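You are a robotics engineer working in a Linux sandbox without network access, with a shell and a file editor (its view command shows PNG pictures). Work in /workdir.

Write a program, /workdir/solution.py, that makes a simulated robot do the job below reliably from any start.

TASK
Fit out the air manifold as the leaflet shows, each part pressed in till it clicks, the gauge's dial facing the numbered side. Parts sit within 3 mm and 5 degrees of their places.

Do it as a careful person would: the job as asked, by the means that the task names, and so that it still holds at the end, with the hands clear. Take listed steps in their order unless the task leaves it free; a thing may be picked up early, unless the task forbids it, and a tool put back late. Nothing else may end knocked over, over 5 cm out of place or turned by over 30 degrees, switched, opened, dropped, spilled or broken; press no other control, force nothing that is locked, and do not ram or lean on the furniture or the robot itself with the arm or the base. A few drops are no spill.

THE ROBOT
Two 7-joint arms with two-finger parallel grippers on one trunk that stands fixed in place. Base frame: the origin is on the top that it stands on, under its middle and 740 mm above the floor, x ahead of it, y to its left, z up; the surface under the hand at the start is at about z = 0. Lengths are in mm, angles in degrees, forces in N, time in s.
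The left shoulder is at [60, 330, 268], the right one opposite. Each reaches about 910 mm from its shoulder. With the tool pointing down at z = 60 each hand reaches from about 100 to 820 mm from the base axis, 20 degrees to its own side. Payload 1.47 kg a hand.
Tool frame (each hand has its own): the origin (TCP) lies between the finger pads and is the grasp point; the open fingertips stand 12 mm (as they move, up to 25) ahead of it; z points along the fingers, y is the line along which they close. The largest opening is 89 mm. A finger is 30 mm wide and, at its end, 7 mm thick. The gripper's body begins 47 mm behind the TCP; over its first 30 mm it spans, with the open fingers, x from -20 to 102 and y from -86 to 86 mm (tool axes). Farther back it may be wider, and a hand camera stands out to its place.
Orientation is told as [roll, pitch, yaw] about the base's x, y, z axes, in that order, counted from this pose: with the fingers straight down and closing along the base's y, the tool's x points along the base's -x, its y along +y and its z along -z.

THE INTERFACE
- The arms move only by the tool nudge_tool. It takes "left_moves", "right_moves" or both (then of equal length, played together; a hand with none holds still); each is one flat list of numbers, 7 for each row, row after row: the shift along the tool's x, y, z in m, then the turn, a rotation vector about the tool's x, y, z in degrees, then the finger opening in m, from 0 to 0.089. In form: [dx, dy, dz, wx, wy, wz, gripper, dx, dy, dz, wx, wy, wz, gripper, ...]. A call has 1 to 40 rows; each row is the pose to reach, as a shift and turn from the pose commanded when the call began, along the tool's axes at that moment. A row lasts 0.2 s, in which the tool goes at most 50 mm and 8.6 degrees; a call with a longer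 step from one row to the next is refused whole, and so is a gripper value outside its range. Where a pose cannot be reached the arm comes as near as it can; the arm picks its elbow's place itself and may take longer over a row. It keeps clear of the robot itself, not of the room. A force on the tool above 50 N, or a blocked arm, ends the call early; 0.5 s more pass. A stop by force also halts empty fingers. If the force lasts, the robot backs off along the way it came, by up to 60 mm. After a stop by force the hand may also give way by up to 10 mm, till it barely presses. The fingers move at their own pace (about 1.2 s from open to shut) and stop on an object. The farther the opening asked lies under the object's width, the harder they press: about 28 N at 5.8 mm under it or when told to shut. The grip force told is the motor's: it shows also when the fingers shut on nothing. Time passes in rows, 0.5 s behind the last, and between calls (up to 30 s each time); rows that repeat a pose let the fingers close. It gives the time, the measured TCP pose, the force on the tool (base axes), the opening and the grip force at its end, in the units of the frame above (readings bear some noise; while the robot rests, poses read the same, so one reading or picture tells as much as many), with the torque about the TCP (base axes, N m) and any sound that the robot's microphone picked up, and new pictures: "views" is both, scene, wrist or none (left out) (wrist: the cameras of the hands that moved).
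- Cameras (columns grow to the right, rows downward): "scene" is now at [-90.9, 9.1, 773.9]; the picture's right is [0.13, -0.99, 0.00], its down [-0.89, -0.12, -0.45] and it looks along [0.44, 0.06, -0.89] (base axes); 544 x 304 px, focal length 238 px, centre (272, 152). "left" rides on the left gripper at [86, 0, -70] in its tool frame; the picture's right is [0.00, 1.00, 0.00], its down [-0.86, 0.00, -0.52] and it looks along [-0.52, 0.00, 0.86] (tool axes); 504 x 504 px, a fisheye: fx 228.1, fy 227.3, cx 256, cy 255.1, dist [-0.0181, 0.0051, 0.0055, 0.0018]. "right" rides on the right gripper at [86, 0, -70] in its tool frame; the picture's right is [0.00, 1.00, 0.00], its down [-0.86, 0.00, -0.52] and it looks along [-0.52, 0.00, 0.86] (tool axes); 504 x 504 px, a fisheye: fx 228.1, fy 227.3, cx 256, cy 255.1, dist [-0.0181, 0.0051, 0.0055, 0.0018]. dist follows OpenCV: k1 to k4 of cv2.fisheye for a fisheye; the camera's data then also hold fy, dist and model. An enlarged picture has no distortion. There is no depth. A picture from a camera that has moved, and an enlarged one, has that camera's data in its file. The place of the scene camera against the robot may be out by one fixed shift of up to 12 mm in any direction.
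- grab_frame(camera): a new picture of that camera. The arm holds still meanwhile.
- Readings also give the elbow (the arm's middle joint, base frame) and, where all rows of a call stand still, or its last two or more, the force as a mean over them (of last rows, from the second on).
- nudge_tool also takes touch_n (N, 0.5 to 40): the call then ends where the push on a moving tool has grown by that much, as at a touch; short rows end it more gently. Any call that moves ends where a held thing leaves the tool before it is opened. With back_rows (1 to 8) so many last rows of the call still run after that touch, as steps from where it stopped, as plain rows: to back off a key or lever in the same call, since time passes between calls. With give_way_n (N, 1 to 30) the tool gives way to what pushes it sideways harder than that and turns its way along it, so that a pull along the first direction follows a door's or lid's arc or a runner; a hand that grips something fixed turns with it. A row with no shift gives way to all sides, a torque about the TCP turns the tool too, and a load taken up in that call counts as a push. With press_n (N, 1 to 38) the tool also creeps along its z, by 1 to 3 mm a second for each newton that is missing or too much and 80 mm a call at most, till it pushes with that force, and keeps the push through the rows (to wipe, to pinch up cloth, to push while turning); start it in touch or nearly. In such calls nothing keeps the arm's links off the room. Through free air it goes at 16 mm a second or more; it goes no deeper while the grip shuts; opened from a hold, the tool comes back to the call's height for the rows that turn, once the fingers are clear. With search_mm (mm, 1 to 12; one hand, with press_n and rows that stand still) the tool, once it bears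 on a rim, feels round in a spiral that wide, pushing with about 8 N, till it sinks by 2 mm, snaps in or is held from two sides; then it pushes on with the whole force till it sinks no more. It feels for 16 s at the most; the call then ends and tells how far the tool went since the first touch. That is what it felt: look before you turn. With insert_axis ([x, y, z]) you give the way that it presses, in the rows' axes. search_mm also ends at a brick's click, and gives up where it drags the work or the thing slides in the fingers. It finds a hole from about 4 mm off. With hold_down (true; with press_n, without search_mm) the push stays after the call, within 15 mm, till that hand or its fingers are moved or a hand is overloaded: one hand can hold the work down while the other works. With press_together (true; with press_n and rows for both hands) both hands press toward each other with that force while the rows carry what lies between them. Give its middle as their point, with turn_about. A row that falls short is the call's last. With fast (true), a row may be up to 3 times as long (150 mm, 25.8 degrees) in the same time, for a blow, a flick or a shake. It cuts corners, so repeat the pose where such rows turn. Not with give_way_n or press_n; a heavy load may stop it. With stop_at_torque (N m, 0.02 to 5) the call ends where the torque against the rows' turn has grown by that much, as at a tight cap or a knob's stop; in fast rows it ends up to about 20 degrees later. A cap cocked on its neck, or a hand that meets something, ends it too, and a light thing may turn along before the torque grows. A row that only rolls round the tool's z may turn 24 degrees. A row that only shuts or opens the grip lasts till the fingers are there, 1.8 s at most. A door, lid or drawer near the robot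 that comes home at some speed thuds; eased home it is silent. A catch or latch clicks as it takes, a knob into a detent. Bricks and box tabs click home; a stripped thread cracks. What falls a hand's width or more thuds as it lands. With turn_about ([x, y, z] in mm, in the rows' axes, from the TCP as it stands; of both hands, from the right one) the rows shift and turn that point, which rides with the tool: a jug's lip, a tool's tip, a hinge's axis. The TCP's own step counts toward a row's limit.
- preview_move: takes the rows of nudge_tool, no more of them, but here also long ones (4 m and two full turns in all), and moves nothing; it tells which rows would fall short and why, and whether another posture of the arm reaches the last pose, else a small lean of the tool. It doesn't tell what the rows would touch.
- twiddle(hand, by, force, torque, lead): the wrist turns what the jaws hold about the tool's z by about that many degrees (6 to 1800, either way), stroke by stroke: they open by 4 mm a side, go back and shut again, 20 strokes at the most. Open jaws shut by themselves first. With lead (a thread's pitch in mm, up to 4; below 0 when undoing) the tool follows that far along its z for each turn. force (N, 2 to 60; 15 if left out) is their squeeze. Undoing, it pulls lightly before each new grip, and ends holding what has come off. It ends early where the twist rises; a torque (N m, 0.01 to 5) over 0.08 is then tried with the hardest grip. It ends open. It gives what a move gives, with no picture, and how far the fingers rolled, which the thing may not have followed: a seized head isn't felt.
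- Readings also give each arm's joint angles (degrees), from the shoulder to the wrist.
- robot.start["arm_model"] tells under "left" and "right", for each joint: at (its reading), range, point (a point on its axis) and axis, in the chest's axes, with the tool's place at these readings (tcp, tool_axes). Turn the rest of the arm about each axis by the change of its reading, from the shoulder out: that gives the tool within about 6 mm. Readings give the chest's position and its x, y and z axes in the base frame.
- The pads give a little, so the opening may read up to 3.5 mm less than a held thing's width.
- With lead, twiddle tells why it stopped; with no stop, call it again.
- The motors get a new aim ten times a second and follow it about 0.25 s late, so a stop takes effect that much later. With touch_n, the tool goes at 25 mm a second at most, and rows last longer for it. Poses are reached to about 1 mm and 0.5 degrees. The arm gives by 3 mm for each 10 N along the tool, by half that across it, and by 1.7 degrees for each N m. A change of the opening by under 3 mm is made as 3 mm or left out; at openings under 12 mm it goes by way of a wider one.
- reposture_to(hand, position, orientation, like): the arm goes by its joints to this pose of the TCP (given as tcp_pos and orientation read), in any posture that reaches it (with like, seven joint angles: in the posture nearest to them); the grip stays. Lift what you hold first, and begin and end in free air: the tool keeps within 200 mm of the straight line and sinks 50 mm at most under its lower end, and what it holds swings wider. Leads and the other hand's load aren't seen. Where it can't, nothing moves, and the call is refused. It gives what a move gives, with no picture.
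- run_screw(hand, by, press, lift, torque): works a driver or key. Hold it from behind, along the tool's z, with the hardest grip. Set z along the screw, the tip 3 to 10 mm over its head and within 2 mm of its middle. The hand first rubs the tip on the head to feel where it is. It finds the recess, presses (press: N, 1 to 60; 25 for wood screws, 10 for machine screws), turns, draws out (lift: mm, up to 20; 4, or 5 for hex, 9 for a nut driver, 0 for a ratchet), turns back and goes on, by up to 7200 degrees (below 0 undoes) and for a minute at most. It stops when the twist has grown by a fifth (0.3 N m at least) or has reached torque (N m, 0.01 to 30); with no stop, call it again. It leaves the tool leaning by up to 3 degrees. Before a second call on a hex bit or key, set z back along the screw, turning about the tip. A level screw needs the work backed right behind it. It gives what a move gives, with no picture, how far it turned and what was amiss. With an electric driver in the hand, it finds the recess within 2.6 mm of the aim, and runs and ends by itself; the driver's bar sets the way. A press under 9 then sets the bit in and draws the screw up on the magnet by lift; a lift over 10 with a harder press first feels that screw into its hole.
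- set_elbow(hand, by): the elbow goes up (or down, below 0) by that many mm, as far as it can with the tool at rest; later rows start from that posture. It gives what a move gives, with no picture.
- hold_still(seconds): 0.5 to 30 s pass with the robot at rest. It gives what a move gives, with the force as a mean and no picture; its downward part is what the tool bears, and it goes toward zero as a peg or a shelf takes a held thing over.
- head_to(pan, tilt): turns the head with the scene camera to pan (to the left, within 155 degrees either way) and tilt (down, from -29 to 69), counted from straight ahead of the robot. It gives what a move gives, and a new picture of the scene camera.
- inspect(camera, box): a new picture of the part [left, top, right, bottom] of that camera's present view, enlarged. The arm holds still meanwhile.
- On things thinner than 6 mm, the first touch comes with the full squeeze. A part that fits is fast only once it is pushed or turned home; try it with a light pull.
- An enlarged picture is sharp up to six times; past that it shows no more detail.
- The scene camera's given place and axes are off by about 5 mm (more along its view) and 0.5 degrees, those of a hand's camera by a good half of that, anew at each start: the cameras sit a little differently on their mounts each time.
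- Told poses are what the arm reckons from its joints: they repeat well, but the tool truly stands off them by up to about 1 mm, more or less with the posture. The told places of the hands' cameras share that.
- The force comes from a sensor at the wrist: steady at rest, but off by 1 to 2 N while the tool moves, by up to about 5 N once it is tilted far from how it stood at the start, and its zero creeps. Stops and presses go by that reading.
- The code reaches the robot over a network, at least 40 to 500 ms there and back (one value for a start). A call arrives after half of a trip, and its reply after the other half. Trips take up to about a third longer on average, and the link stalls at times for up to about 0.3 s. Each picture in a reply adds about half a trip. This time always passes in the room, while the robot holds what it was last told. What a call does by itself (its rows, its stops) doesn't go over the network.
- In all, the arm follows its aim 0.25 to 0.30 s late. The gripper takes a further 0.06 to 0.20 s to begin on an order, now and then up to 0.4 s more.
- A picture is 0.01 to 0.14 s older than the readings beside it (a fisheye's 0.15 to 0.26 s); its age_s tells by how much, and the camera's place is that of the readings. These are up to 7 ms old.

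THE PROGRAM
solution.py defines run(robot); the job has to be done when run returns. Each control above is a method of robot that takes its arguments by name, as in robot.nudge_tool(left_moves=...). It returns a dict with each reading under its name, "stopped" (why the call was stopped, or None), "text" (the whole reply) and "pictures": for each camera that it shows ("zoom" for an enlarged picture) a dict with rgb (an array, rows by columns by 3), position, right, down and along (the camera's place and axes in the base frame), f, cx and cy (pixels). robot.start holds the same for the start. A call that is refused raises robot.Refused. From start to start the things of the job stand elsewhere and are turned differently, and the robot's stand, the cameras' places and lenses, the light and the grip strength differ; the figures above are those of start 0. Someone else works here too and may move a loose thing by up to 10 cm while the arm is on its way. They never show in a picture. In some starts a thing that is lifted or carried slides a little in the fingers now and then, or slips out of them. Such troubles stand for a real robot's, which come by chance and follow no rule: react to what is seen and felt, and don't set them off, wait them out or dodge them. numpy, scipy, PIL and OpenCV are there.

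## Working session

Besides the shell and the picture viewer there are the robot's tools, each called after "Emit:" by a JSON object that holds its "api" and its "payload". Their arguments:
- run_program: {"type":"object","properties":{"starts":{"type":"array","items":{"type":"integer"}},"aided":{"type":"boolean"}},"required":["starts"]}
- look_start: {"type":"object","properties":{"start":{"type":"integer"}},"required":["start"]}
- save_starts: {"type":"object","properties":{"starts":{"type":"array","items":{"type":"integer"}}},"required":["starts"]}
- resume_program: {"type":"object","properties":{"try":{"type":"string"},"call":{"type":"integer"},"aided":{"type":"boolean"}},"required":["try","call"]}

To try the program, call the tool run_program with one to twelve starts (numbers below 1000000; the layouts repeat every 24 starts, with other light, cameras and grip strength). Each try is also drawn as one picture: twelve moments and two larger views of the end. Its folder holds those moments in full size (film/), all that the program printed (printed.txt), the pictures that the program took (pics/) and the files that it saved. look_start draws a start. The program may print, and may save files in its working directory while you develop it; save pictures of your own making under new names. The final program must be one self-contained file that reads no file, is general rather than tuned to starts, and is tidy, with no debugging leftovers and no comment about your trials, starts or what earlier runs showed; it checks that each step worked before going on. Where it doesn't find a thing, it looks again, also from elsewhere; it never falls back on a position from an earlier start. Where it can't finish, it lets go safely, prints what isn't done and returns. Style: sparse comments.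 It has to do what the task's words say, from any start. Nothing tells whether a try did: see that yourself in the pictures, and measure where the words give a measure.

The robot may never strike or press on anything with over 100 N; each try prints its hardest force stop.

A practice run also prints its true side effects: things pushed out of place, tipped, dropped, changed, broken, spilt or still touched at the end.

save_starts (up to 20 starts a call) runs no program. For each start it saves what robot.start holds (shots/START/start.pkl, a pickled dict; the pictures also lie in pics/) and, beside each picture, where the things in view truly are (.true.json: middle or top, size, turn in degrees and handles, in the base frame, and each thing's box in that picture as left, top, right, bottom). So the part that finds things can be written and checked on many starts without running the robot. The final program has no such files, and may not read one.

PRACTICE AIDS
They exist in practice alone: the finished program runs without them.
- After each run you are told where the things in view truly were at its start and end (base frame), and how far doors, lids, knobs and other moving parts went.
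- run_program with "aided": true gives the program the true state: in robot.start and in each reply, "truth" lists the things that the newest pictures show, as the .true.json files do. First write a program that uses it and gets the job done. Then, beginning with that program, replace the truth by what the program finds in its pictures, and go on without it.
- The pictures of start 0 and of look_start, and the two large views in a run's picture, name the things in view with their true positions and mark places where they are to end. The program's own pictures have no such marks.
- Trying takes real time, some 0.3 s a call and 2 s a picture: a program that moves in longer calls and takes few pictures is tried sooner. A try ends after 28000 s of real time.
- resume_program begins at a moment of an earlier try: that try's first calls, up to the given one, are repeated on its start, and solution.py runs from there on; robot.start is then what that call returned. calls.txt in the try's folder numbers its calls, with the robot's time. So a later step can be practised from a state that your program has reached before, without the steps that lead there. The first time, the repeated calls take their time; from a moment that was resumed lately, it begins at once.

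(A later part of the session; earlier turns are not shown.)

```bash
cd /workdir; cat src/e_hand.py
```

```text
# ---------------------------------------------------------------- moving one hand

class Hand:
    """One arm with its gripper and camera, kept clear of the room and of its partner."""

    def __init__(self, robot, name, room):
        self.robot, self.name, self.room = robot, name, room
        self.arm = Arm(robot.start["arm_model"][name], pose(robot.start["chest position"]))
        self.side = np.sign(self.arm.shoulder[1])
        self.partner = self.load = self.rests = None
        self.clicked = False
        self.correction, self.tint = np.eye(4), None
        self.lens = robot.start["pictures"][name]
        self.random = np.random.default_rng(1)
        self._read(robot.start)
        self.aim, self.opening = self.T, min(self.width, 89.0)
        self.refuge = self.T  # the free pose from which the present straight moves began
        spheres = np.concatenate(self.body(), 1)[0]
        self.span = (self.side * spheres[:, 1] + spheres[:, 3]).max() + 35

    def _read(self, reply):
        turned = Rotation.from_euler("xyz", reply[self.name + "_orientation"], degrees=True).as_matrix()
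        self.T = pose(reply[self.name + "_tcp_pos"], turned @ DOWN)
        self.q = np.array(reply[self.name + "_joint angles"], float)
        self.width = reply[self.name + "_grip_width"]
        self.force = np.array(reply[self.name + "_force"], float)

    def call(self, control, **arguments):
        try:
            reply = getattr(self.robot, control)(**arguments)
        except self.robot.Refused as refusal:
            raise Refusal(f"{control} was refused: {refusal}") from None
        for hand in (self, self.partner):
            if hand.name + "_orientation" in reply:
                hand._read(reply)
        self.clicked |= any(line.startswith("heard") and ("snap" in line or "click" in line)
                            for line in reply["text"].splitlines())
        for hand in (self, self.partner):
            if hand.load and hand.width < hand.opening + 1.5:
                part, hand.load, self.aim = hand.load, None, self.T
                raise Lost(f"the {part.kind.name} slipped out of the {hand.name} hand", apply(hand.T, part.middle()))
        return reply

    # Clearances

    def tool_spheres(self, opening=None, stride=1):
        spheres = [PALM, finger_spheres(self.width if opening is None else opening)[::-stride]]
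        return np.vstack(spheres + ([self.load.spheres()] if self.load else []))

    def body(self, q=None):
        """The spheres of the links and of the tool in a posture, by default the present one."""
        links = self.arm.link_spheres(self.arm.frames((self.q if q is None else q)[None]))
        return np.concatenate(links, 1), carried((self.T if q is None else self.arm.fk(q))[None], self.tool_spheres())

    def arm_gap(self, Q, partner_q=None):
        """The least gap around the links, less what the controller keeps free; the tool's own is judged elsewhere."""
        frames = self.arm.frames(Q)
        links = self.arm.link_spheres(frames)
        tool = carried(frames[:, 6] @ self.arm.tool, self.tool_spheres(stride=4))
        outer = np.concatenate(links[2:], 1)
        partner_links, partner_tool = self.partner.body(partner_q)
        robot = [sphere_gap(np.concatenate(links[:4], 1), tool),
                 sphere_gap(np.concatenate(links[:2], 1), np.concatenate(links[4:], 1)),
                 sphere_gap(outer, np.concatenate([partner_links, partner_tool[:, :len(PALM)]], 1)),
                 sphere_gap(tool, partner_links)]
        room = np.minimum(box_gap(outer, self.room.boxes(), 60.0), box_gap(links[1], self.room.walls, 60.0))
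        return np.minimum(room, np.min(robot, 0) - 16)

    def tool_gap(self, T):
        tool = carried(T, self.tool_spheres())
        return np.minimum(box_gap(tool, self.room.boxes()), sphere_gap(tool, self.partner.body()[1]))

    def _slack(self, Q):
        return np.minimum(self.arm_gap(Q), self.tool_gap(self.arm.frames(Q)[:, 6] @ self.arm.tool)) - 18

    # Planning

    def postures(self, ways, costs, partner_q=None, seeds=6):
        """Ranks postures from which the tool can follow one of the ways, each a few poses in a row."""
        if not len(ways):
            return []
        ways = np.asarray(ways)
        starts = np.concatenate([self.arm.seeds(ways[:, 0], seeds), np.tile(self.q, (len(ways), 1, 1))], 1)
        index = np.repeat(np.arange(len(ways)), seeds + 1)
        begin = Q = starts.reshape(-1, 7)
        worst = np.zeros(len(Q))
        for step in range(ways.shape[1]):
            after, good = self.arm.ik(ways[index, step], Q)
            if step == 0:
                begin = after
            else:
                good &= np.abs(after - Q).max(1) < 40
            Q, begin, index, worst = after[good], begin[good], index[good], worst[good]
            if not len(Q):
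                return []
            worst = np.maximum(worst, self._strain(Q, partner_q))
        total = np.asarray(costs)[index] + worst + np.abs(begin - self.q).max(1) / 60
        return [Plan(total[i], index[i], begin[i]) for i in np.argsort(total) if np.isfinite(total[i])]

    def prospect(self, ways, costs):
        """The cost of the best way once the partner has gone to rest."""
        plans = self.postures(ways, costs, self.partner.rests[0])
        return plans[0].cost if plans else np.inf

    def _strain(self, Q, partner_q):
        gap = self.arm_gap(Q, partner_q)
        spare = np.minimum(Q - self.arm.low, self.arm.high - Q)
        spare[:, 3] = np.minimum(spare[:, 3] + 8, Q[:, 3] - 20)
        strain = (np.maximum(0, 1 - spare / 30) ** 2).sum(1) * 12 + np.clip(1 - Q[:, 5] / 25, 0, 1.2) * 4
        strain += np.maximum(0, -55 - Q[:, 1]) / 4 + np.maximum(0, np.abs(Q[:, 2]) - 60) / 15
        return np.where(gap > 10, strain + np.maximum(0, 1 - gap / 50) ** 2 * 14, np.inf)

    def choose_rests(self):
        """Searches for postures that keep the arm back and aside from where its partner works."""
        usual = np.array([70, -20, -100, 110, -15, 100, 0])
        inward, Q = unit([1, -self.side, 0]), usual[None]
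        for spread in (35, 20, 10):
            Q = Q[self.random.integers(len(Q), size=600)] + self.random.normal(0, spread, (600, 7))
            Q = np.clip(Q, self.arm.low + 20, self.arm.high - 20)
            frames = self.arm.frames(Q)
            T = frames[:, 6] @ self.arm.tool
            spheres = np.concatenate(self.arm.link_spheres(frames)[1:] + [carried(T, self.tool_spheres(stride=8))], 1)
            reach = ((spheres[..., :3] - self.arm.shoulder) @ inward + spheres[..., 3]).max(1)
            gap = np.minimum(box_gap(spheres[:, 8:], self.room.boxes()), self.arm_gap(Q))
            costs = reach / 12 + norm(Q - usual) / 12 + np.maximum(0, 30 - gap)
            costs += np.maximum(0, np.abs(T[:, 2, 3] - 430) - 70) / 5 + np.maximum(0, -200 - spheres[..., 0].min(1)) / 5
            costs += np.maximum(0, np.abs(spheres[..., 1]).max(1) - 640) / 10
            Q = Q[np.argsort(costs)[:6]]
        self.rests = Q

    def _route(self, goal):
        """Lazy search for a chain of straight joint moves through postures drawn around the direct one."""
        nodes = np.array([self.q, goal])
        ends = np.minimum(self._slack(nodes) - 2, 0)

        def free(a, b):
            Q = np.linspace(nodes[a], nodes[b], int(np.abs(nodes[b] - nodes[a]).max() / 1.5) + 3)
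            near = np.abs(Q[:, None] - nodes[:2]).max(-1) < 15
            need = (near * ends).min(1)
            return all((self._slack(Q[s]) >= need[s]).all() for s in (slice(2, None, 8), slice(None)))

        for spread in (0, 12, 25, 45, 70):
            if spread:
                share = self.random.choice([0, 0, 0.3, 0.5, 0.7, 1, 1], (200, 1))
                drawn = self.q + share * (goal - self.q) + self.random.normal(0, spread, (200, 7))
                drawn = np.clip(drawn, self.arm.low + 12, self.arm.high - 12)
                nodes = np.vstack([nodes[:2], nodes[2::3], drawn[self._slack(drawn) > 8]])
            apart = norm((nodes[:, None] - nodes) * (1, 1, 0.8, 0.8, 0.5, 0.5, 0.3)) + 10
            queue, came_from, tests = [(0.0, 0.0, 0, 0)], {}, 0
            while queue and tests < 350 and 1 not in came_from:
                _, length, node, before = heapq.heappop(queue)
                if node in came_from:
                    continue
                tests += 1
                if node == 0 or free(before, node):
                    came_from[node] = before
                    for n in range(len(nodes)):
                        if n not in came_from:
                            further = length + apart[node, n]
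                            heapq.heappush(queue, (further + 1.5 * apart[n, 1], further, n, node))
            if 1 in came_from:
                path = [1]
                while came_from[path[-1]]:
                    path.append(came_from[path[-1]])
                return nodes[path[::-1]]
        raise Trouble("no free way for the arm")

    # Moves

    def travel(self, goal):
        for corner in self._route(goal):
            path = self.arm.frames(np.linspace(self.q, corner, 9))[:, 6] @ self.arm.tool
            legs = max((np.abs(corner - self.q) / (60, 45, 70, 55, 80, 70, 180)).max(),
                       norm(np.diff(path[:, :3, 3], axis=0)).sum() / 350)
            for q in np.linspace(self.q, corner, int(legs) + 2)[1:]:
                self._leg(q, 2)

    def _leg(self, q, splits):
        before = self.q
        try:
            blocked = self._reposture(q)
        except Refusal:
            if not splits:
                raise
            self._leg((self.q + q) / 2, splits - 1)
            return self._leg(q, 0)
        if blocked:
            self._reposture(before)
        if blocked or np.abs(self.q - q).max() > 30:
            raise Trouble("the arm did not get where it was sent")

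    def _reposture(self, q):
        T = self.arm.fk(q)
        angles = Rotation.from_matrix(T[:3, :3] @ DOWN).as_euler("xyz", degrees=True)
        self.refuge = None
        reply = self.call("reposture_to", hand=self.name, position=T[:3, 3].tolist(), orientation=angles.tolist(),
                          like=q.tolist())
        self._arrive(T, reply)
        self.refuge = self.aim
        return reply["stopped"]

    def go(self, ways, costs):
        """Travels to the first pose of the best way that the arm can follow; returns that way's index."""
        failed, plans = [], self.postures(ways, costs)
        for plan in plans:
            fresh = all(np.abs(plan.q - f.q).max() > 15 for f in failed) and [f.way for f in failed].count(plan.way) < 2
            if fresh and len(failed) < 6 and plan.cost < plans[0].cost + 12:
                with excused():
                    self.travel(plan.q)
                    if len(ways[plan.way]) == 1 or self._can_follow(ways[plan.way][1:]):
                        return plan.way
                failed.append(plan)
        raise Trouble(f"the {self.name} hand cannot get there")

    def _row(self, T):
        change = inverse(self.aim) @ T
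        return np.r_[change[:3, 3] / 1000, turn_vector(change[:3, :3])]

    def _can_follow(self, poses):
        rows = [float(v) for T in poses for v in (*self._row(T), self.opening / 1000)]
        return "fall short" not in self.call("preview_move", **{self.name + "_moves": rows})["text"]

    def _arrive(self, T, reply):
        self.aim = T if not reply["stopped"] and norm(T[:3, 3] - self.T[:3, 3]) < 2 else self.T

    def move(self, T, step=25.0, rest=1, **options):
        """One straight move of the tool; returns the reply."""
        row = self._row(T)
        count = int(max(1, np.ceil(norm(row[:3]) * 1000 / step), np.ceil(norm(row[3:]) / 6)))
        rows = [float(v) for i in range(1, count + rest + 1) for v in (*row * min(i / count, 1), self.opening / 1000)]
        reply = self.call("nudge_tool", **{self.name + "_moves": rows}, **options)
        self._arrive(T, reply)
        return reply

    def slide(self, T):
        """A straight move that has to arrive."""
        for _ in range(2):
            stopped = self.move(T)["stopped"]
            if not stopped and norm(self.T[:3, 3] - T[:3, 3]) < 2.5:
                return
            if stopped or norm(self.force) > 8:
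                break
        raise Trouble(f"the {self.name} hand was held up")

    def withdraw(self, T=None):
        """Slides straight to a free pose, by default the one that the hand came from; else up, or backwards."""
        T = self.refuge if T is None else T
        if T is None or norm(T[:3, 3] - self.T[:3, 3]) < 3:
            return
        self.refuge = T
        for goal in (T, shifted(self.T, EZ * max(T[2, 3] - self.T[2, 3], 20)), self.T @ pose((0, 0, -60))):
            if not self.move(goal)["stopped"] and norm(self.T[:3, 3] - goal[:3, 3]) < 12:
                self.refuge = self.aim
                return
        self.refuge = None
        raise Trouble(f"the {self.name} hand was held up")

    def feel(self, T, force, step=4.0):
        """Moves slowly towards the pose till it touches something; returns how far it stopped short."""
        way = unit(T[:3, 3] - self.T[:3, 3])
        self.move(T, step=step, touch_n=force)
        self.aim = self.T
        return float((T[:3, 3] - self.T[:3, 3]) @ way)

    def _bear_down(self, **options):
        self.call("nudge_tool", **{self.name + "_moves": [0, 0, 0, 0, 0, 0, self.opening / 1000] * 6},
                  insert_axis=(-self.T[2, :3]).tolist(), **options)
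        self.aim = self.T
        log("   bear", options, self.T[:3, 3], self.force, self.clicked)  #DEV

    def seek(self, force, width):
        """Feels round for the hole under the held part, then pushes the part in."""
        self._bear_down(press_n=force, search_mm=width)

    def press(self, force):
        """Pushes straight down, giving way sideways, and eases off again. Returns the height that it sank to."""
        self._bear_down(press_n=force, give_way_n=3)
        lowest = self.T
        self.move(shifted(lowest, EZ * YIELD * max(self.force[2], 0)), step=4.0, give_way_n=2)
        self.aim = self.T
        return lowest[2, 3]

    def grip(self, opening):
        opening = float(np.clip(opening, 0, 89))
        rows = 2 + int(abs(opening - self.width) / 20)
        self.opening = opening
        self.move(self.aim, rest=rows)

    def take(self, kind, T, width):
        """Closes on a part that lies at this pose between the fingers."""
        self.grip(width - 7)
        log("   take", kind.name, width, self.width, self.force)  #DEV
        if not width - 3.8 < self.width < 1.1 * width + 1.3:
            raise Trouble(f"the {kind.name} is not between the fingers")
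        self.load = Part(kind, centred(kind, inverse(self.T) @ T, self.width))

    def let_go(self, gap=3.5):
        self.load = None
        self.grip(self.width + 1 + 2 * gap)

    def park(self):
        for q in self.rests:
            if np.abs(self.rests - self.q).max(1).min() > 15:
                with excused():
                    self.travel(q)
        if np.abs(self.rests - self.q).max(1).min() > 15:
            raise Trouble(f"the {self.name} arm cannot get out of the way")

    # Pictures

    def look(self, middle, half, frame=np.eye(4)):
        """An enlarged picture that takes in `half` mm on all sides of a place, its camera told in a given frame."""
        middle = apply(inverse(self.T @ CAMERA), middle)
        p = middle + half * heading(np.arange(0, 360, 45)) @ axes(middle, EX).T
        centre = (self.lens["cx"], self.lens["cy"])
        pixels = unit(p[:, :2]) * np.radians(angle(p, EZ))[:, None] * self.lens["f"] + centre
        size = len(self.lens["rgb"])
        half = np.clip(np.ptp(pixels, axis=0).max() / 2, size / 12, size / 2)
        middle = np.clip((pixels.min(0) + pixels.max(0)) / 2, half, size - half)
        reply = self.call("inspect", camera=self.name, box=[int(round(v)) for v in (*middle - half, *middle + half)])
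        return View(reply["pictures"]["zoom"], inverse(frame) @ self.T @ self.correction @ inverse(self.T), self.tint)

    def mask(self, view):
        """Marks what the robot itself hides in a view."""
        for hand in (self, self.partner):
            links, tool = hand.body()
            view.hide(links[0])
            if hand is not self:
                view.hide(tool[0] + (0, 0, 0, 6))
        for finger in np.split(finger_spheres(self.width), 2):
            corners = finger[:, None, :3] + (finger[:, None, 3:] + 2) * np.vstack([np.eye(3), -np.eye(3)])
            view.usable[view.outline(apply(self.T, corners.reshape(-1, 3)))] = 0
        view.usable[view.outline(apply(self.T, [(x, y, -45) for x in (-30, 26) for y in (-60, 60)]))] = 0
        return view
```

```bash
cd /workdir; sed -n 1,340p src/f_job.py
```

```text
# ---------------------------------------------------------------- the job

def lifted(hand, T, opening=None):
    """The pose from which the hand comes straight to this one: from above, or at a slant beside the robot's body."""
    room, rises = hand.room, np.arange(0, 140, 7.0)[:, None]
    spheres = carried(T[None], hand.tool_spheres(opening, 2))
    body = room.trunk + room.keep_out
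    away = unit(min((T[:3, 3] * (1, 1, 0) - (*foot[:2], 0) for foot in (np.zeros(2), hand.arm.shoulder,
                                                                         hand.partner.arm.shoulder)), key=norm))
    closing = unit(T[:3, 1] * (1, 1, 0))
    away -= 0.75 * closing * (away @ closing)
    for slant in (0, 0.25, 0.5, 0.8, 1.1):
        path = spheres + np.c_[rises * (EZ + slant * away), 0 * rises][:, None]
        gaps = box_gap(path, body)
        if (gaps > np.minimum(gaps[0] - 1 + rises[:, 0] / 3, 14)).all():
            break
    free = box_gap(path[3:], [box for box in room.boxes() if box not in body]) > 18
    return shifted(T, path[3 + free.argmax() if free.any() else -1, 0, :3] - spheres[0, 0, :3])


def viewpoints(room, point, distance, leans, tilts=(15, 0, 31)):
    """Tool poses, with costs, that put the camera at this distance from a point, above it or leaning aside."""
    poses, costs = [], []
    for lean, towards in [(lean, towards) for lean in leans for towards in range(0, 360, 60 if lean else 360)]:
        aside = turn(heading(towards) * lean)
        eye = point + distance * aside[:, 2]
        if box_gap(chain(10, 25, eye, point + 30 * EZ)[None], room.trunk)[0] > 0:
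            for yaw in range(0, 360, 60 if lean else 30):
                for tilt in tilts[:1] if lean else tilts:
                    R = aside @ tool_down(yaw, tilt)
                    poses.append(pose(eye - R @ CAMERA[:3, 3], R))
                    costs.append(lean / 3 + abs(tilt - tilts[0]) / 12)
    return np.array(poses).reshape(-1, 4, 4), np.array(costs)


class Job:
    def __init__(self, robot):
        self.robot, self.room = robot, Room()
        self.hands = [Hand(robot, name, self.room) for name in HANDS]
        self.hands[0].partner, self.hands[1].partner = self.hands[::-1]
        arms = [hand.arm for hand in self.hands]
        self.room.trunk, self.room.keep_out = trunk_boxes(arms), keep_out_boxes(arms)
        self.busy = None
        self.placed = False  # whether the present part stands in its port, yet to be pressed
        self.block_checked = False
        self.reaches = {}
        self.rounds = 0

    def use(self, hand):
        hand.partner.park()
        self.busy = hand

    def visit(self, point, poses, costs, hands=None):
        """Brings one of the hands to one of the poses."""
        nearest = sorted(self.hands, key=lambda h: norm((h.arm.shoulder - point)[:2]) - 100 * (h is self.busy))
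        for hand in hands or nearest:
            clear = box_gap(carried(poses, hand.tool_spheres()), self.room.boxes()) > 15 if len(poses) else []
            if np.isfinite(hand.prospect(poses[clear][:, None], costs[clear])):
                with excused():
                    self.use(hand)
                    hand.go(poses[clear][:, None], costs[clear])
                    return hand
        raise Trouble("no hand can look at that place")

    # Getting to know the room

    def bound_sides(self, work, free):
        """Takes the room to be free for so many mm on each side of the work, and where the arms began."""
        middles = [hand.side * (max(hand.span, hand.side * work + free) + 500) for hand in self.hands]
        self.room.walls = [slab(pose((0, y, 0)), 2000, 500, 0, 2000) for y in middles]
        for hand in self.hands:
            hand.choose_rests()

    def prepare(self):
        first = View(self.robot.start["pictures"]["scene"])
        self.bound_sides(first.on_level(first.centre, 0)[1], 750)
        self.find_block(self.calibrate)
        self.bound_sides(self.room.middle, 850)
        self.measure_cards()
        self.survey()

    def wide_views(self):
        """Yields views of the whole table: the head's first, then the hands' from high up."""
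        for pan, tilt in ((0, 62), (25, 55), (-25, 55)):
            for hand in self.hands:
                hand.park()
            view = View(hand.call("head_to", pan=pan, tilt=tilt)["pictures"]["scene"])
            if pan:
                hand.call("head_to", pan=0, tilt=62)
            yield view
        for place in np.array([(300, y, 0.0) for y in (150, 450, -150)]):
            with excused():
                hand = self.visit(place, *viewpoints(self.room, place, 440, (0, 15), (15,)))
                yield hand.mask(hand.look(place, 300))

    def find_block(self, measure):
        for view in self.wide_views():
            for _, rough in block_places(view)[:2]:
                with excused():
                    return measure(rough)
        raise Trouble("the manifold block is nowhere to be seen")

    def calibrate(self, rough):
        """Each hand turns about its own axis over the block, which shows how its camera sits."""
        sightings, top = [], apply(rough, BLOCK_TOP * EZ)
        for hand in sorted(self.hands, key=lambda h: -norm(h.arm.shoulder - top)):
            ways, costs = [], []
            for lean in (0, 20, 35):
                aside = turn(np.cross(EZ, unit((hand.arm.shoulder - top) * (1, 1, 0))) * lean)
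                for first in range(0, 360, 45):
                    sweep = [(200, yaw) for yaw in range(0, 181, 30)] + [(170, 180), (140, 180)]
                    sweep += [(110, yaw) for yaw in range(180, -1, -30)]
                    ways.append([pose(top + far * aside[:, 2], aside @ tool_down(first + yaw)) for far, yaw in sweep])
                    costs.append(lean / 10)
            self.use(hand)
            tints = []
            for T in ways[hand.go(ways, costs)][::3]:
                hand.slide(T)
                view = hand.mask(hand.look(top, 115))
                seen, score = fit_block(view, rough, 12 if sightings else 35)
                log("calib", hand.name, round(score, 2))  #DEV
                if score > 0.45 and (not sightings or seen[:3, 0] @ rough[:3, 0] > 0):
                    sightings.append((hand.name, hand.T, view, seen))
                    rough = flat(seen)
                elif not sightings:
                    raise Trouble("that is not the block")
                tints.append(view.tint)
            hand.tint = np.median(tints, 0)
        corrections, self.room.block = calibrate(sightings)
        log("calib", self.room.block[:3, 3], yaw_of(self.room.block[:3, 0]))  #DEV
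        for hand in self.hands:
            hand.correction = corrections.get(hand.name, hand.correction)
        self.room.middle = self.room.block[1, 3]

    def measure_block(self, rough):
        top = apply(rough, BLOCK_TOP * EZ)
        self.room.block = rough
        hand = self.visit(top, *viewpoints(self.room, top, 300, (0, 15), (15,)))
        view = hand.mask(hand.look(top, 125))
        seen, score = max((fit_block(view, rough @ pose(R=turn(EZ * flip)), 30, self.room.block_bodies())
                           for flip in (0, 180)), key=lambda f: f[1])
        log("block again", seen[:3, 3], yaw_of(seen[:3, 0]), round(score, 2))  #DEV
        if score < 0.45:
            raise Trouble("that is not the block")
        self.room.block = flat(seen)

    def measure_cards(self):
        """Measures the leaflets behind the work from pairs of pictures, so that the hands can go near them."""
        points = []
        for y in self.room.middle + np.array([330, 0, -330]):
            target = np.array([480, y, 0])
            turns = [turn(EY * -20) @ tool_down(yaw, 15) for yaw in (135, 225, 45, -45, 160, 200, 20, -20)]
            poses = np.array([pose(target - R @ (CAMERA[:3, 3] + 490 * SIGHT), R) for R in turns])
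            hand = self.visit(target, poses, np.array([0, 0, 0, 0, 4, 4, 4, 4]))
            views = [hand.mask(hand.look(target, 380))]
            hand.slide(hand.aim @ pose((0, 55 * np.sign(-hand.aim[0, 1]), 0)))
            views.append(hand.mask(hand.look(target, 380)))
            points.append(stereo(*views))
        cards = standing_cards(np.vstack(points))
        log("cards", [(b.T[:3, 3].round(), b.half[0].round()) for b in cards])  #DEV
        if cards:
            self.room.cards = cards + [slab(pose((1115, 0, 0)), 500, 2000, 0, 280)]
            self.room.cards += unmeasured_cards(self.room.middle + 2520) + unmeasured_cards(self.room.middle - 2520)

    def survey(self, wanted=None, near=None):
        """Looks over the table from above, from other places each time, till a wanted part newly shows."""
        if self.rounds > 45:
            raise Trouble("the table has been searched often enough")
        room, offset = self.room, ((0, 0), (-60, 110), (45, -110))[self.rounds % 3]
        self.rounds += 1
        places = [np.array([x + offset[0], room.middle + y + offset[1], 0.0])
                  for x, y in ((390, 240), (140, 240), (140, 0), (390, 0), (390, -240), (140, -240))]
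        if near is not None:
            places = [near * (1, 1, 0)] + sorted(places, key=lambda p: norm(p - near))
        for place in places:
            try:
                hand = self.visit(place, *viewpoints(room, place, 420, (0, 15), (15,)))
            except Trouble:
                continue
            view = hand.mask(hand.look(place, 185))
            found = [part for kind in ([wanted] if wanted else KINDS)
                     for part in room.find(view, kind, place, 210, 2.0, FALLEN if wanted else RESTING)]
            known = [part.middle() for part in room.loose if part.score > part.kind.sure]
            room.loose = distinct(room.loose + found)
            room.note_clutter(view, place, 170)
            if not wanted:
                room.first_views.append(view)
            elif any(part.score > part.kind.sure + 0.05 + 0.08 * room.misses(part)
                     and all(norm(part.middle() - p) > 20 for p in known) for part in found):
                break
        if not wanted:
            room.note_boards()
            room.first_parts = [part.middle() for part in room.loose if part.score > part.kind.sure]
        log("survey", [(p.kind.name[:5], *p.middle()[:2].round(), round(p.score, 2)) for p in room.loose if p.score > 0.3 and wanted in (None, p.kind)])  #DEV

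    # Picking up

    def inserts(self, hand, number):
        """Whether the hand reaches a port from straight above."""
        port = self.room.port(number, 130)
        key = (hand.name, *np.round(port[:2, 3] / 15))
        if key not in self.reaches:
            ways = [[pose(port[:3, 3] + z * EZ, axes(-EZ, side * port[:3, 0])) for z in (40, -65)] for side in (1, -1)]
            self.reaches[key] = hand.prospect(ways, [0, 0]) < 14
        return self.reaches[key]

    def grasp_ways(self, hand, part, number, seen):
        useful = {"head": self.inserts(hand, number), "stem": self.inserts(hand.partner, number), "move": False}
        grasps = [g._replace(cost=g.cost + (0 if useful[g.use] else 14), use=g.use if useful[g.use] else "move")
                  for g in free_grasps(part, self.room, seen)]
        grasps = sorted(grasps, key=lambda g: g.cost)
        grasps = grasps[:50] + grasps[50::max(1, len(grasps) // 60)]
        return grasps, [[lifted(hand, g.T, g.opening), g.T] for g in grasps]

    def grasp_cost(self, hand, part, number, seen):
        grasps, ways = self.grasp_ways(hand, part, number, seen)
        return hand.prospect(ways, [g.cost for g in grasps]) + 8 * part.balked.count(hand.name)

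    def examine(self, hand, part):
        """Looks closely at a part; returns the view, and the part as it now lies."""
        room, place = self.room, part.middle()
        poses, costs = viewpoints(room, place, 225, (25, 35) if room.misses(part) % 2 else (0, 12, 24))
        if part.kind is GAUGE and abs(part.T[2, 1]) < 0.5:
            poses, costs = viewpoints(room, place, 225, (38,))
            costs += 30 * (1 - np.abs(unit((apply(poses, CAMERA[:3, 3][None])[:, 0] - place)[:, :2]) @ part.T[:2, 1]))
        hand = self.visit(place, poses, costs, [hand, hand.partner])
        view = hand.look(place, 58)
        room.loose.remove(part)
        rivals = [kind for kind in (LARGE, SMALL) if part.kind in (LARGE, SMALL)] or [part.kind]
        found = []
        for half, effort in ((30, RESTING), (55, FALLEN), (30, LEANING)):
            found += [p for kind in rivals for p in room.find(view, kind, place, half, 1.2, effort)]
            found = distinct(found)
            log("examine", part.kind.name, [(p.kind.name[:5], p.middle(), round(p.coarse, 2), round(p.fine, 2), round(angle(p.T[:3, 2], EZ))) for p in found[:2]], true(part.kind, found[0].middle() if found else place))  #DEV
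            if any(p.kind is part.kind and p.score > p.kind.sure + 0.06 for p in found):
                break
        found = [p for p in found if p.score > p.kind.sure - 0.03]
        mine = [p for p in found if p.kind is part.kind]
        room.loose = distinct([p for p in room.loose if all(norm(p.middle() - f.middle()) > 10 for f in found)] + found)
        if not mine or mine[0] not in room.loose:
            room.note_clutter(view, place, 55)
            room.missed.append(part)
            text = f"the {part.kind.name} is not where it was seen"
            raise Lost(text, place) if part.score > part.kind.sure else Trouble(text)
        if abs(mine[0].T[2, 2]) > 0.75:
            mine[0].T = close_fit([view], part.kind, [mine[0].T], (1, 1, 0.1, 1, 1, 1)).T
        mine[0].spoiled, mine[0].balked, mine[0].doubts = part.spoiled, part.balked, part.doubts
        room.note_clutter(view, place, 55, mine[0])
        return view, mine[0]

    def pick(self, part, number):
        """Picks a part up with the hand and hold that best suit its port."""
        hand = min(self.hands, key=lambda h: self.grasp_cost(h, part, number, False) - 2 * (h is self.busy))
        above, part = self.examine(hand, part)
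        if part.kind is GAUGE and abs(unit(above.eye - part.middle()) @ part.T[:3, 1]) < 0.35:
            above, part = self.examine(hand, part)  # seen edge on, its dial might face either way
        part.T = straightened(part)
        costs = {h: self.grasp_cost(h, part, number, True) - 4 * (h is self.busy) for h in self.hands}
        hand = min(costs, key=costs.get)
        if not np.isfinite(costs[hand]):
            part.score *= 0.8
            raise Trouble(f"no hand can take the {part.kind.name} where it lies")
        views = [above] * (hand is self.busy)
        self.use(hand)
        grasps, ways = self.grasp_ways(hand, part, number, True)
        hand.grip(grasps[0].opening)
        part.balked.append(hand.name)
        index = hand.go(ways, [g.cost for g in grasps])
        part.balked.pop()
        grasp, before = grasps[index], part.T
        log("grasp", hand.name, grasp.use, round(grasp.cost, 1), grasp.opening, costs[hand].round(1))  #DEV

        hand.grip(grasp.opening)
        view = hand.mask(hand.look(part.middle(), part.kind.length / 2 + 12))
        ray = unit(above.eye - part.middle())
        offsets = np.vstack([grid(2.4, 2.4, 1.2) + z * ray for z in np.arange(-6, 19, 1.2)])
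        tries = [T for _, T in search(view, part.kind.bodies, [part.T], offsets, 1.2, 3)]
        again = close_fit(views + [view], part.kind, tries + [part.T], (2, 2, 2, 4, 4, 4))
        if again.lowest() < 0.5:
            again = fit(views + [view], part.kind, [shifted(again.T, -again.lowest() * ray)], (2, 2, 0.1, 1, 1, 2))
        log("second", again.middle(), again.middle() - part.middle(), round(again.score, 2), round(angle(again.T[:3, 2], EZ), 1), true(part.kind, again.middle()))  #DEV
        across = axes(again.middle() - view.eye, view.T[:3, 0]).T[:2]
        again.T, score = refine([view], part.kind.bodies, again.T, np.hstack([0.5 * across, 0 * across]), 0.8)
        log("   third", round(score, 2), true(part.kind, again.middle()))  #DEV
        if score < 0.33 - 0.06 * part.doubts:
            part.doubts += 1
            raise Trouble(f"the {part.kind.name} has moved")
        part.T = straightened(again)
        turned = turn_vector(part.T[:3, :3] @ before[:3, :3].T)
        planned = apply(before, part.kind.middle)
        change = np.r_[part.middle() - planned, turned if grasp.use == "head" else turned * EZ]
        target = nudged(grasp.T, change, planned)
        tips = apply(target, finger_spheres(grasp.width)[:, :3])[:, 2].min()
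        target = shifted(target, EZ * max(0, 2.3 - tips))

        part.spoiled.append(target)
        clear = max(8, apply(part.T, part.kind.skin)[:, 2].max() + 8 - tips, 30 - tips)
        out = (ways[index][0] - grasp.T)[:3, 3]
        hand.slide(shifted(target, out * clear / out[2]))
        short = hand.feel(target, 5)
        log("   down", short, hand.T[:3, 3] - target[:3, 3], hand.force)  #DEV
        if short > 2.5:
            raise Trouble(f"the fingers met something beside the {part.kind.name}")
        hand.take(part.kind, part.T, grasp.width)
        hand.load.use, hand.load.taken = grasp.use, hand.T[:3, :3]
        self.room.loose.remove(part)
        hand.withdraw(lifted(hand, hand.aim))

    def look_in_hand(self, hand):
        """Finds how the part sits between the fingers now; returns the view, told in the tool frame."""
        part = hand.load
        view = hand.look(apply(hand.T, part.middle()), part.kind.length / 2 + 14, hand.T)
        offsets = np.vstack([grid(12, 12, 1.2)[:, (0, 2, 1)] + aside * EY for aside in (-1.2, 0, 1.2)])
        part.T = held_pose(view, part, hand.width, offsets, lambda T: T, 1.2, hand.T[2, :3])
        log("   ", true(part.kind, apply(hand.T, part.middle())))  #DEV
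        return view

    # Changing the hold

    def hand_over(self, giver):
        """The other hand takes the part by its head, along its axis."""
        taker, kind = giver.partner, giver.load.kind
        self.look_in_hand(giver)
        stations = [(np.array([x, y, z], float), turn(EZ * azimuth) @ np.array([0, taker.side * np.cos(a), np.sin(a)]))
                    for x in (280, 360) for y in (-90, 0, 90) for z in (150, 220) for azimuth in (-25, 0, 25)
                    for a in np.radians((0, 25, 50))]
        ways, costs, chosen = [], [], []
        for point, axis in stations:
            R = swing(giver.load.T[:3, 2], axis)
            for roll in range(0, 360, 30):
                T = pose(R=turn(axis * roll) @ R)
                T = shifted(T, point - apply(T, giver.load.middle()))
                if T[2, 2] < 0.1 and T[0, 2] > -0.45 and T[1, 2] * giver.side < 0.2:
                    ways.append([T])
                    costs.append((point[2] - 150) / 40 + 2 * T[2, 2])
        ways, costs = np.array(ways), np.array(costs)
        clear = giver.tool_gap(ways[:, 0]) > 18
        ways, costs = ways[clear], costs[clear]
```

```bash
cd /workdir; sed -n 341,660p src/f_job.py
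```

```text
        best = {}
        for plan in giver.postures(ways, costs, seeds=3):
            best.setdefault(plan.way, plan)
        for way in list(best)[:40]:
            offers, risks = self.offers(taker, giver, ways[way, 0])
            plans = taker.postures(offers, risks, best[way].q, seeds=3)
            if plans:
                chosen.append((best[way].cost + plans[0].cost, way))
        if not chosen:
            raise Trouble("the hands cannot meet")
        first = [way for _, way in sorted(chosen)[:3]]
        giver.go(ways[first], np.arange(len(first)) * 3)
        self.look_in_hand(giver)
        taker.grip(kind.width + 14)
        offers, risks = self.offers(taker, giver, giver.T)
        target = offers[taker.go(offers, risks)][1]
        log("meet", giver.T[:3, 3], giver.T[:3, 2], target[:3, 2], sorted(chosen)[0])  #DEV

        planned = giver.T @ giver.load.T
        view = taker.look(apply(planned, kind.middle), kind.length / 2 + 14)
        across = axes(apply(planned, kind.middle) - view.eye, view.T[:3, 0]).T
        tries = [planned] + [T for _, T in search(view, kind.bodies, [planned], grid(3, 3, 0.6) @ across, 0.8, 2)]
        freedom = np.hstack([across * np.array([[1.5], [1.5], [0.2]]), np.zeros((3, 3))])
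        T, score = max((refine([view], kind.bodies, T, freedom, 0.8) for T in tries), key=lambda f: f[1])
        log("taker", (T - planned)[:3, 3] @ taker.T[:3, :3], round(score, 2), true(kind, apply(T, kind.middle)))  #DEV
        T = T if score > 0.4 else planned
        target = T @ inverse(planned) @ target
        taker.slide(target @ pose((0, 0, kind.hold - kind.length - 6)))
        short = taker.feel(target, 4)
        log("   in", short, taker.T[:3, 3] - target[:3, 3], taker.force)  #DEV
        if short > 4:
            raise Trouble("the hands touched before the part was between the fingers")
        taker.take(kind, T, kind.width)
        taker.load.use, taker.refuge = "head", None
        giver.let_go(6)
        giver.withdraw(giver.aim @ pose((0, 0, -60)))

    def offers(self, taker, giver, T):
        """The taker's ways to the part's head while the giver's tool is at this pose."""
        kind, held = giver.load.kind, T @ giver.load.T
        across = held[:3, 0] if kind is GAUGE else T[:3, 1]
        opening = kind.width + 14
        ways, risks = [], []
        for roll in (0, 180) if kind is GAUGE else (0, 90, 180, 270):
            R = axes(-held[:3, 2], across) @ turn(EZ * roll)
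            target = pose(apply(held, EZ * kind.hold) - tip_depth(kind.width) * R[:, 2], R)
            way = np.array([target @ pose((0, 0, kind.hold - kind.length - 30)), target])
            spheres = carried(way, taker.tool_spheres(opening))
            gap = min(sphere_gap(spheres, carried(T[None], PALM)).min(), box_gap(spheres, self.room.boxes()).min(),
                      sphere_gap(spheres[:, :len(PALM)], carried(T[None], finger_spheres(giver.width + 13))).min())
            if gap > 8:
                ways.append(way)
                risks.append(max(0, 30 - gap) / 3 + 3 * (roll % 180 > 0))
        return ways, risks

    def bare_spots(self, hand):
        """Yields, spot by spot, ways to set the held part down as it was taken up, and their costs."""
        room, kind = self.room, hand.load.kind
        held = hand.load.taken @ hand.load.T[:3, :3]

        def upward(rest):
            return rest[2, :3] if kind is GAUGE else unit(held[2] * (1, 1, 0)) * norm(rest[2, :2]) + rest[2, 2] * EZ

        rest = max(kind.rests[:-1] + kind.upsets + [pose()], key=lambda T: upward(T) @ held[2])
        level = swing(held @ upward(rest), EZ) @ held
        level = pose(apply(rest, kind.middle)[2] * EZ - level @ kind.middle, level)
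        spots = grid(190, 420, 12) + (270, room.middle / 2, 0)
        turns = np.array([pose(R=turn(EZ * yaw)) @ level for yaw in range(0, 360, 30)])
        outline = apply(turns, np.linspace(0, kind.length, 5)[:, None] * EZ)
        space = room.elbow_room(spots[:, None, None] + outline).min(2) - kind.solids[-1][0]
        costs = np.maximum(0, 28 - space) + (norm(spots - (280, 0, 0)) / 40)[:, None] + np.where(space < 10, np.inf, 0)
        for _ in range(14):
            index = costs.min(1).argmin()
            options = np.flatnonzero(costs[index] < min(costs[index].min() + 6, np.inf))
            tools = shifted(pose(), spots[index]) @ turns[options] @ inverse(hand.load.T)
            good = box_gap(carried(tools, hand.tool_spheres()), room.things()) > 8 if len(tools) else []
            ways, own = [[lifted(hand, T), T] for T in tools[good]], costs[index, options[good]]
            costs[norm(spots - spots[index]) < 40] = np.inf
            if hand.prospect(ways, own - own.min(initial=99)) < 14:
                yield ways, own

    def put_down(self, hand, number=None):
        """Sets the held part on a bare spot, if it can where it is easy to take up in the way that its port needs."""
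        self.use(hand)
        self.look_in_hand(hand)
        load, chosen = hand.load, None
        for ways, costs in self.bare_spots(hand):
            there, hand.load = Part(load.kind, ways[0][1] @ load.T), None
            handy = not number or min(self.grasp_cost(h, there, number, False) for h in self.hands) < 14
            hand.load = load
            if handy or not chosen:
                chosen = ways, costs
            if handy:
                break
        if not chosen:
            raise Trouble(f"there is no bare spot for the {load.kind.name}")
        low = chosen[0][hand.go(*chosen)][1]
        hand.slide(shifted(low, 22 * EZ))
        short = hand.feel(shifted(low, -4 * EZ), 3)
        log("put", load.kind.name, low[:3, 3], round(short - 4, 1))  #DEV
        if short > 12:
            self.room.mark_clutter(apply(hand.T, load.middle()), 30)
            raise Trouble(f"the spot for the {load.kind.name} is not bare")
        self.room.loose.append(Part(load.kind, hand.T @ load.T))
        hand.let_go()
        hand.withdraw(lifted(hand, hand.aim))

    # Fitting

    def look_at_port(self, hand, number):
        """Finds the block again from where the hand is; False if it is not where it was."""
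        room = self.room
        view = hand.mask(hand.look(room.port(number, BLOCK_TOP + 8)[:3, 3], 52))
        if hand.load:
            view.usable[view.outline(apply(hand.T @ hand.load.T, hand.load.kind.skin))] = 0
        bodies, centre = room.block_bodies(), np.array([PORTS[number - 1], 0, BLOCK_TOP])
        tries = [room.block] + [T for _, T in search(view, bodies, [room.block], grid(6, 6, 1.2), 1.2, 2)]
        T, score = max((refine([view], bodies, T, np.diag([2, 2, 1, 0.2, 0.2, 0.5]), 1.5, centre) for T in tries),
                       key=lambda f: f[1])
        log("port", number, apply(T, centre) - apply(room.block, centre), round(yaw_of(T[:3, 0]) - yaw_of(room.block[:3, 0]), 2), round(score, 2))  #DEV
        if score > 0.3:
            room.block = shifted(flat(T), (apply(T, centre) - apply(flat(T), centre)) * (1, 1, 0))
        return score > 0.3

    def insertion(self, hand, number, height, yaw):
        """The tool's pose that stands the held part in a port, the fingers turned by `yaw` from across the block."""
        port = self.room.port(number, height)
        if hand.load.kind is GAUGE:
            return port @ inverse(hand.load.T)
        R = swing(hand.load.T[:3, 2], -EZ)
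        return port @ pose(R=turn(EZ * yaw) @ DOWN @ R) @ pose(-hand.load.T[:3, 3])

    def feel_rim(self, hand, number, yaw, view):
        """Touches the port's rim with the part's foot: one picture alone leaves its distance in doubt."""
        part, kind = hand.load, hand.load.kind
        rim = self.insertion(hand, number, kind.mouth, yaw) @ pose((0, 5, 0))
        hand.slide(shifted(rim, 14 * EZ))
        short = hand.feel(shifted(rim, -9 * EZ), 3, 3.0)
        log("   rim", round(short - 9, 1))  #DEV
        if short < 1:
            raise Trouble(f"the {kind.name} is not held as it seemed")
        touched, up = hand.T, hand.T[2, :3]
        hand.move(shifted(touched, 6 * EZ))

        def resting(T, way=up):
            return shifted(T, way / (way @ up) * (kind.mouth - apply(touched @ T, kind.skin)[:, 2].min()))

        part.T = resting(part.T, view.eye - part.middle())
        part.T = held_pose(view, part, hand.width, grid(14, 1.8, 0.6) @ axes(up, EX).T, resting, 0.1, up)

    def insert(self, hand, number):
        """Sets the held part into its port, deep enough to stand by itself."""
        kind = hand.load.kind
        self.use(hand)
        yaws = [0] if kind is GAUGE else [flip + turned for turned in (0, 15, -15, 30, -30) for flip in (0, 180)]
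        lows = [self.insertion(hand, number, kind.seat + 3, yaw) for yaw in yaws]
        ways = [[lifted(hand, T), T] for T in lows]
        yaw = yaws[hand.go(ways, [abs((yaw + 90) % 180 - 90) / 8 for yaw in yaws])]
        for _ in range(3):
            if not self.look_at_port(hand, number) and not self.block_checked:
                raise Moved("the block is not where it was")
            self.block_checked = False
            view = self.look_in_hand(hand)
            if angle(hand.load.T[:3, 2], -EZ) > 22 or abs(hand.load.middle()[0]) > 14:
                raise Trouble(f"the {kind.name} has slid too far in the fingers")
            self.feel_rim(hand, number, yaw, view)
            mouth = self.insertion(hand, number, kind.mouth, yaw)
            fingertips = apply(mouth, finger_spheres(hand.width)[:, :3])[:, 2].min()
            depth = min(kind.mouth - kind.seat - 2.5, fingertips - kind.mouth - 1)
            if depth < 3:
                raise Trouble(f"the {kind.name} sits too deep in the fingers")
            hand.slide(shifted(mouth, 6 * EZ))
            hand.feel(shifted(mouth, 2 * EZ), 4, 2)
            short = hand.feel(shifted(mouth, -depth * EZ), 8, 2)
            log("   insert", round(depth - short, 1), "of", round(depth, 1), (hand.T - mouth)[:3, 3] @ mouth[:3, :3])  #DEV
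            if short > min(1.5, depth / 4):
                hand.seek(9, 3.5)
                log("   sought", (hand.T - mouth)[:3, 3] @ mouth[:3, :3])  #DEV
            if mouth[2, 3] - hand.T[2, 3] > 0.72 * depth:
                self.placed = True
                if kind is GAUGE:
                    hand.clicked = False
                    hand.press(32)
                hand.let_go(3)
                return hand.slide(shifted(hand.T, EZ * (kind.length - kind.hold + 12)))
            hand.slide(shifted(hand.T, (mouth[2, 3] - hand.T[2, 3] + 8) * EZ))
            hand.withdraw()
        raise Trouble(f"the {kind.name} does not go into port {number}")

    def press_home(self, hand, kind, number):
        """Presses a part that stands in its port with the shut fingertips, till it clicks."""
        top = self.room.port(number, kind.seat + kind.length)[:3, 3]
        home = pose(top + EZ * tip_depth(0), axes(-EZ, hand.T[:3, 0]))
        hand.grip(0)
        for force, slack in ((35, 0), (38, 0.7), (38, 0.7)):
            hand.slide(shifted(home, EZ * np.clip(hand.T[2, 3] - home[2, 3] - 3, 8, 30)))
            proud = hand.feel(shifted(home, -4 * EZ), 4) - 4
            log("   top", hand.T[:3, 3] - home[:3, 3], hand.force, hand.clicked)  #DEV
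            if proud < -3:
                self.placed = False
                raise Lost(f"the {kind.name} is not in port {number}", top)
            if not (kind is GAUGE and hand.clicked and proud < 1.2):
                proud = hand.press(force if proud < 5 else 12) - home[2, 3]
            log("HOME", kind.name, number, hand.clicked, round(proud, 1), hand.T[:2, 3] - home[:2, 3])  #DEV
            seated = proud < slack + (1.5 if hand.clicked else 0.5)
            if seated:
                self.placed = False
                self.room.fitted.append((kind, number))
            hand.move(shifted(hand.T, 10 * EZ))
            if seated:
                return hand.withdraw(lifted(hand, hand.aim))
        self.take_out(hand, kind, number, proud)

    def take_out(self, hand, kind, number, proud):
        """Lifts a part that will not go home out of its port again."""
        T = self.room.port(number, kind.seat + proud)
        across = T[:3, 0] * np.sign(T[:3, 0] @ hand.T[:3, 0])
        target = pose(apply(T, EZ * (kind.hold + tip_depth(kind.width))), axes(-EZ, across))
        hand.grip(kind.width + 12)
        hand.slide(shifted(target, EZ * (kind.length - kind.hold + 8)))
        hand.feel(target, 4)
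        hand.take(kind, T, kind.width)
        hand.load.use, self.placed = "head", False
        hand.withdraw(lifted(hand, hand.aim))

    def candidate(self, kind):
        for doubt in (0, 0, 0.1, 0.1, 0.2):
            parts = [part for part in self.room.loose if part.kind is kind]
            scores = [part.score - 0.08 * self.room.misses(part) for part in parts]
            if parts and max(scores) > max(0.2, kind.sure - doubt):
                return parts[int(np.argmax(scores))]
            self.survey(kind)
        raise Trouble(f"no {kind.name} is to be found")

    def advance(self, kind, number):
        """Takes the part one stage nearer to its port."""
        hand = next((hand for hand in self.hands if hand.load), None)
        if self.placed:
            self.press_home(self.busy, kind, number)
        elif hand is None:
            self.pick(self.candidate(kind), number)
        elif hand.load.use == "move":
            self.put_down(hand, number)
        elif hand.load.use == "stem":
            self.hand_over(hand)
        else:
            hand.clicked = False
            self.insert(hand, number)

    def back_off(self):
        for hand in self.hands:
            if not hand.load and hand.refuge is not None and norm(hand.refuge[:3, 3] - hand.T[:3, 3]) > 3:
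                hand.let_go(3)
            hand.withdraw()

    def fit(self, kind, number):
        trouble = None
        for _ in range(20):
            try:
                if trouble:
                    self.recover(trouble, kind)
                    trouble = None
                if (kind, number) in self.room.fitted:
                    return
                self.advance(kind, number)
            except FAILURES as raised:
                trouble = raised
                log("TROUBLE", trouble, "" if isinstance(trouble, Trouble) else traceback.format_exc())  #DEV
        raise trouble or Trouble(f"no hold on the {kind.name} would do")

    def recover(self, trouble, kind):
        self.back_off()
        if isinstance(trouble, Moved):
            self.find_block(self.measure_block)
            self.block_checked = True
        elif isinstance(trouble, Lost):
            self.survey(kind, trouble.place)
        else:
            for hand in self.hands:
                if hand.load:
                    hand.load.use = "move"

    def finish(self):
        """Sets down whatever is still held, and moves both hands clear."""
        for hand in self.hands:
            for _ in range(3):
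                with suppress(*FAILURES):
                    self.back_off()
                    if hand.load:
                        self.put_down(hand)
                    hand.park()
                    break


def run(robot):
    job = Job(robot)
    robot.job = job  #DEV
    try:
        job.prepare()
        for kind, number in STEPS:
            if STEPS.index((kind, number)) not in ORDER: continue  #DEV
            log("==", kind.name, number, round(time.time() - BEGUN), robot.last["time"], robot.n)  #DEV
            LIMIT[0] = time.time() + 1100  #DEV
            job.fit(kind, number)
    except FAILURES as trouble:
        log(traceback.format_exc())  #DEV
        print(f"Stopped: {trouble}.")
    job.finish()
    for kind, number in STEPS:
        if (kind, number) not in job.room.fitted:
            print(f"Not done: the {kind.name} in port {number}.")
```

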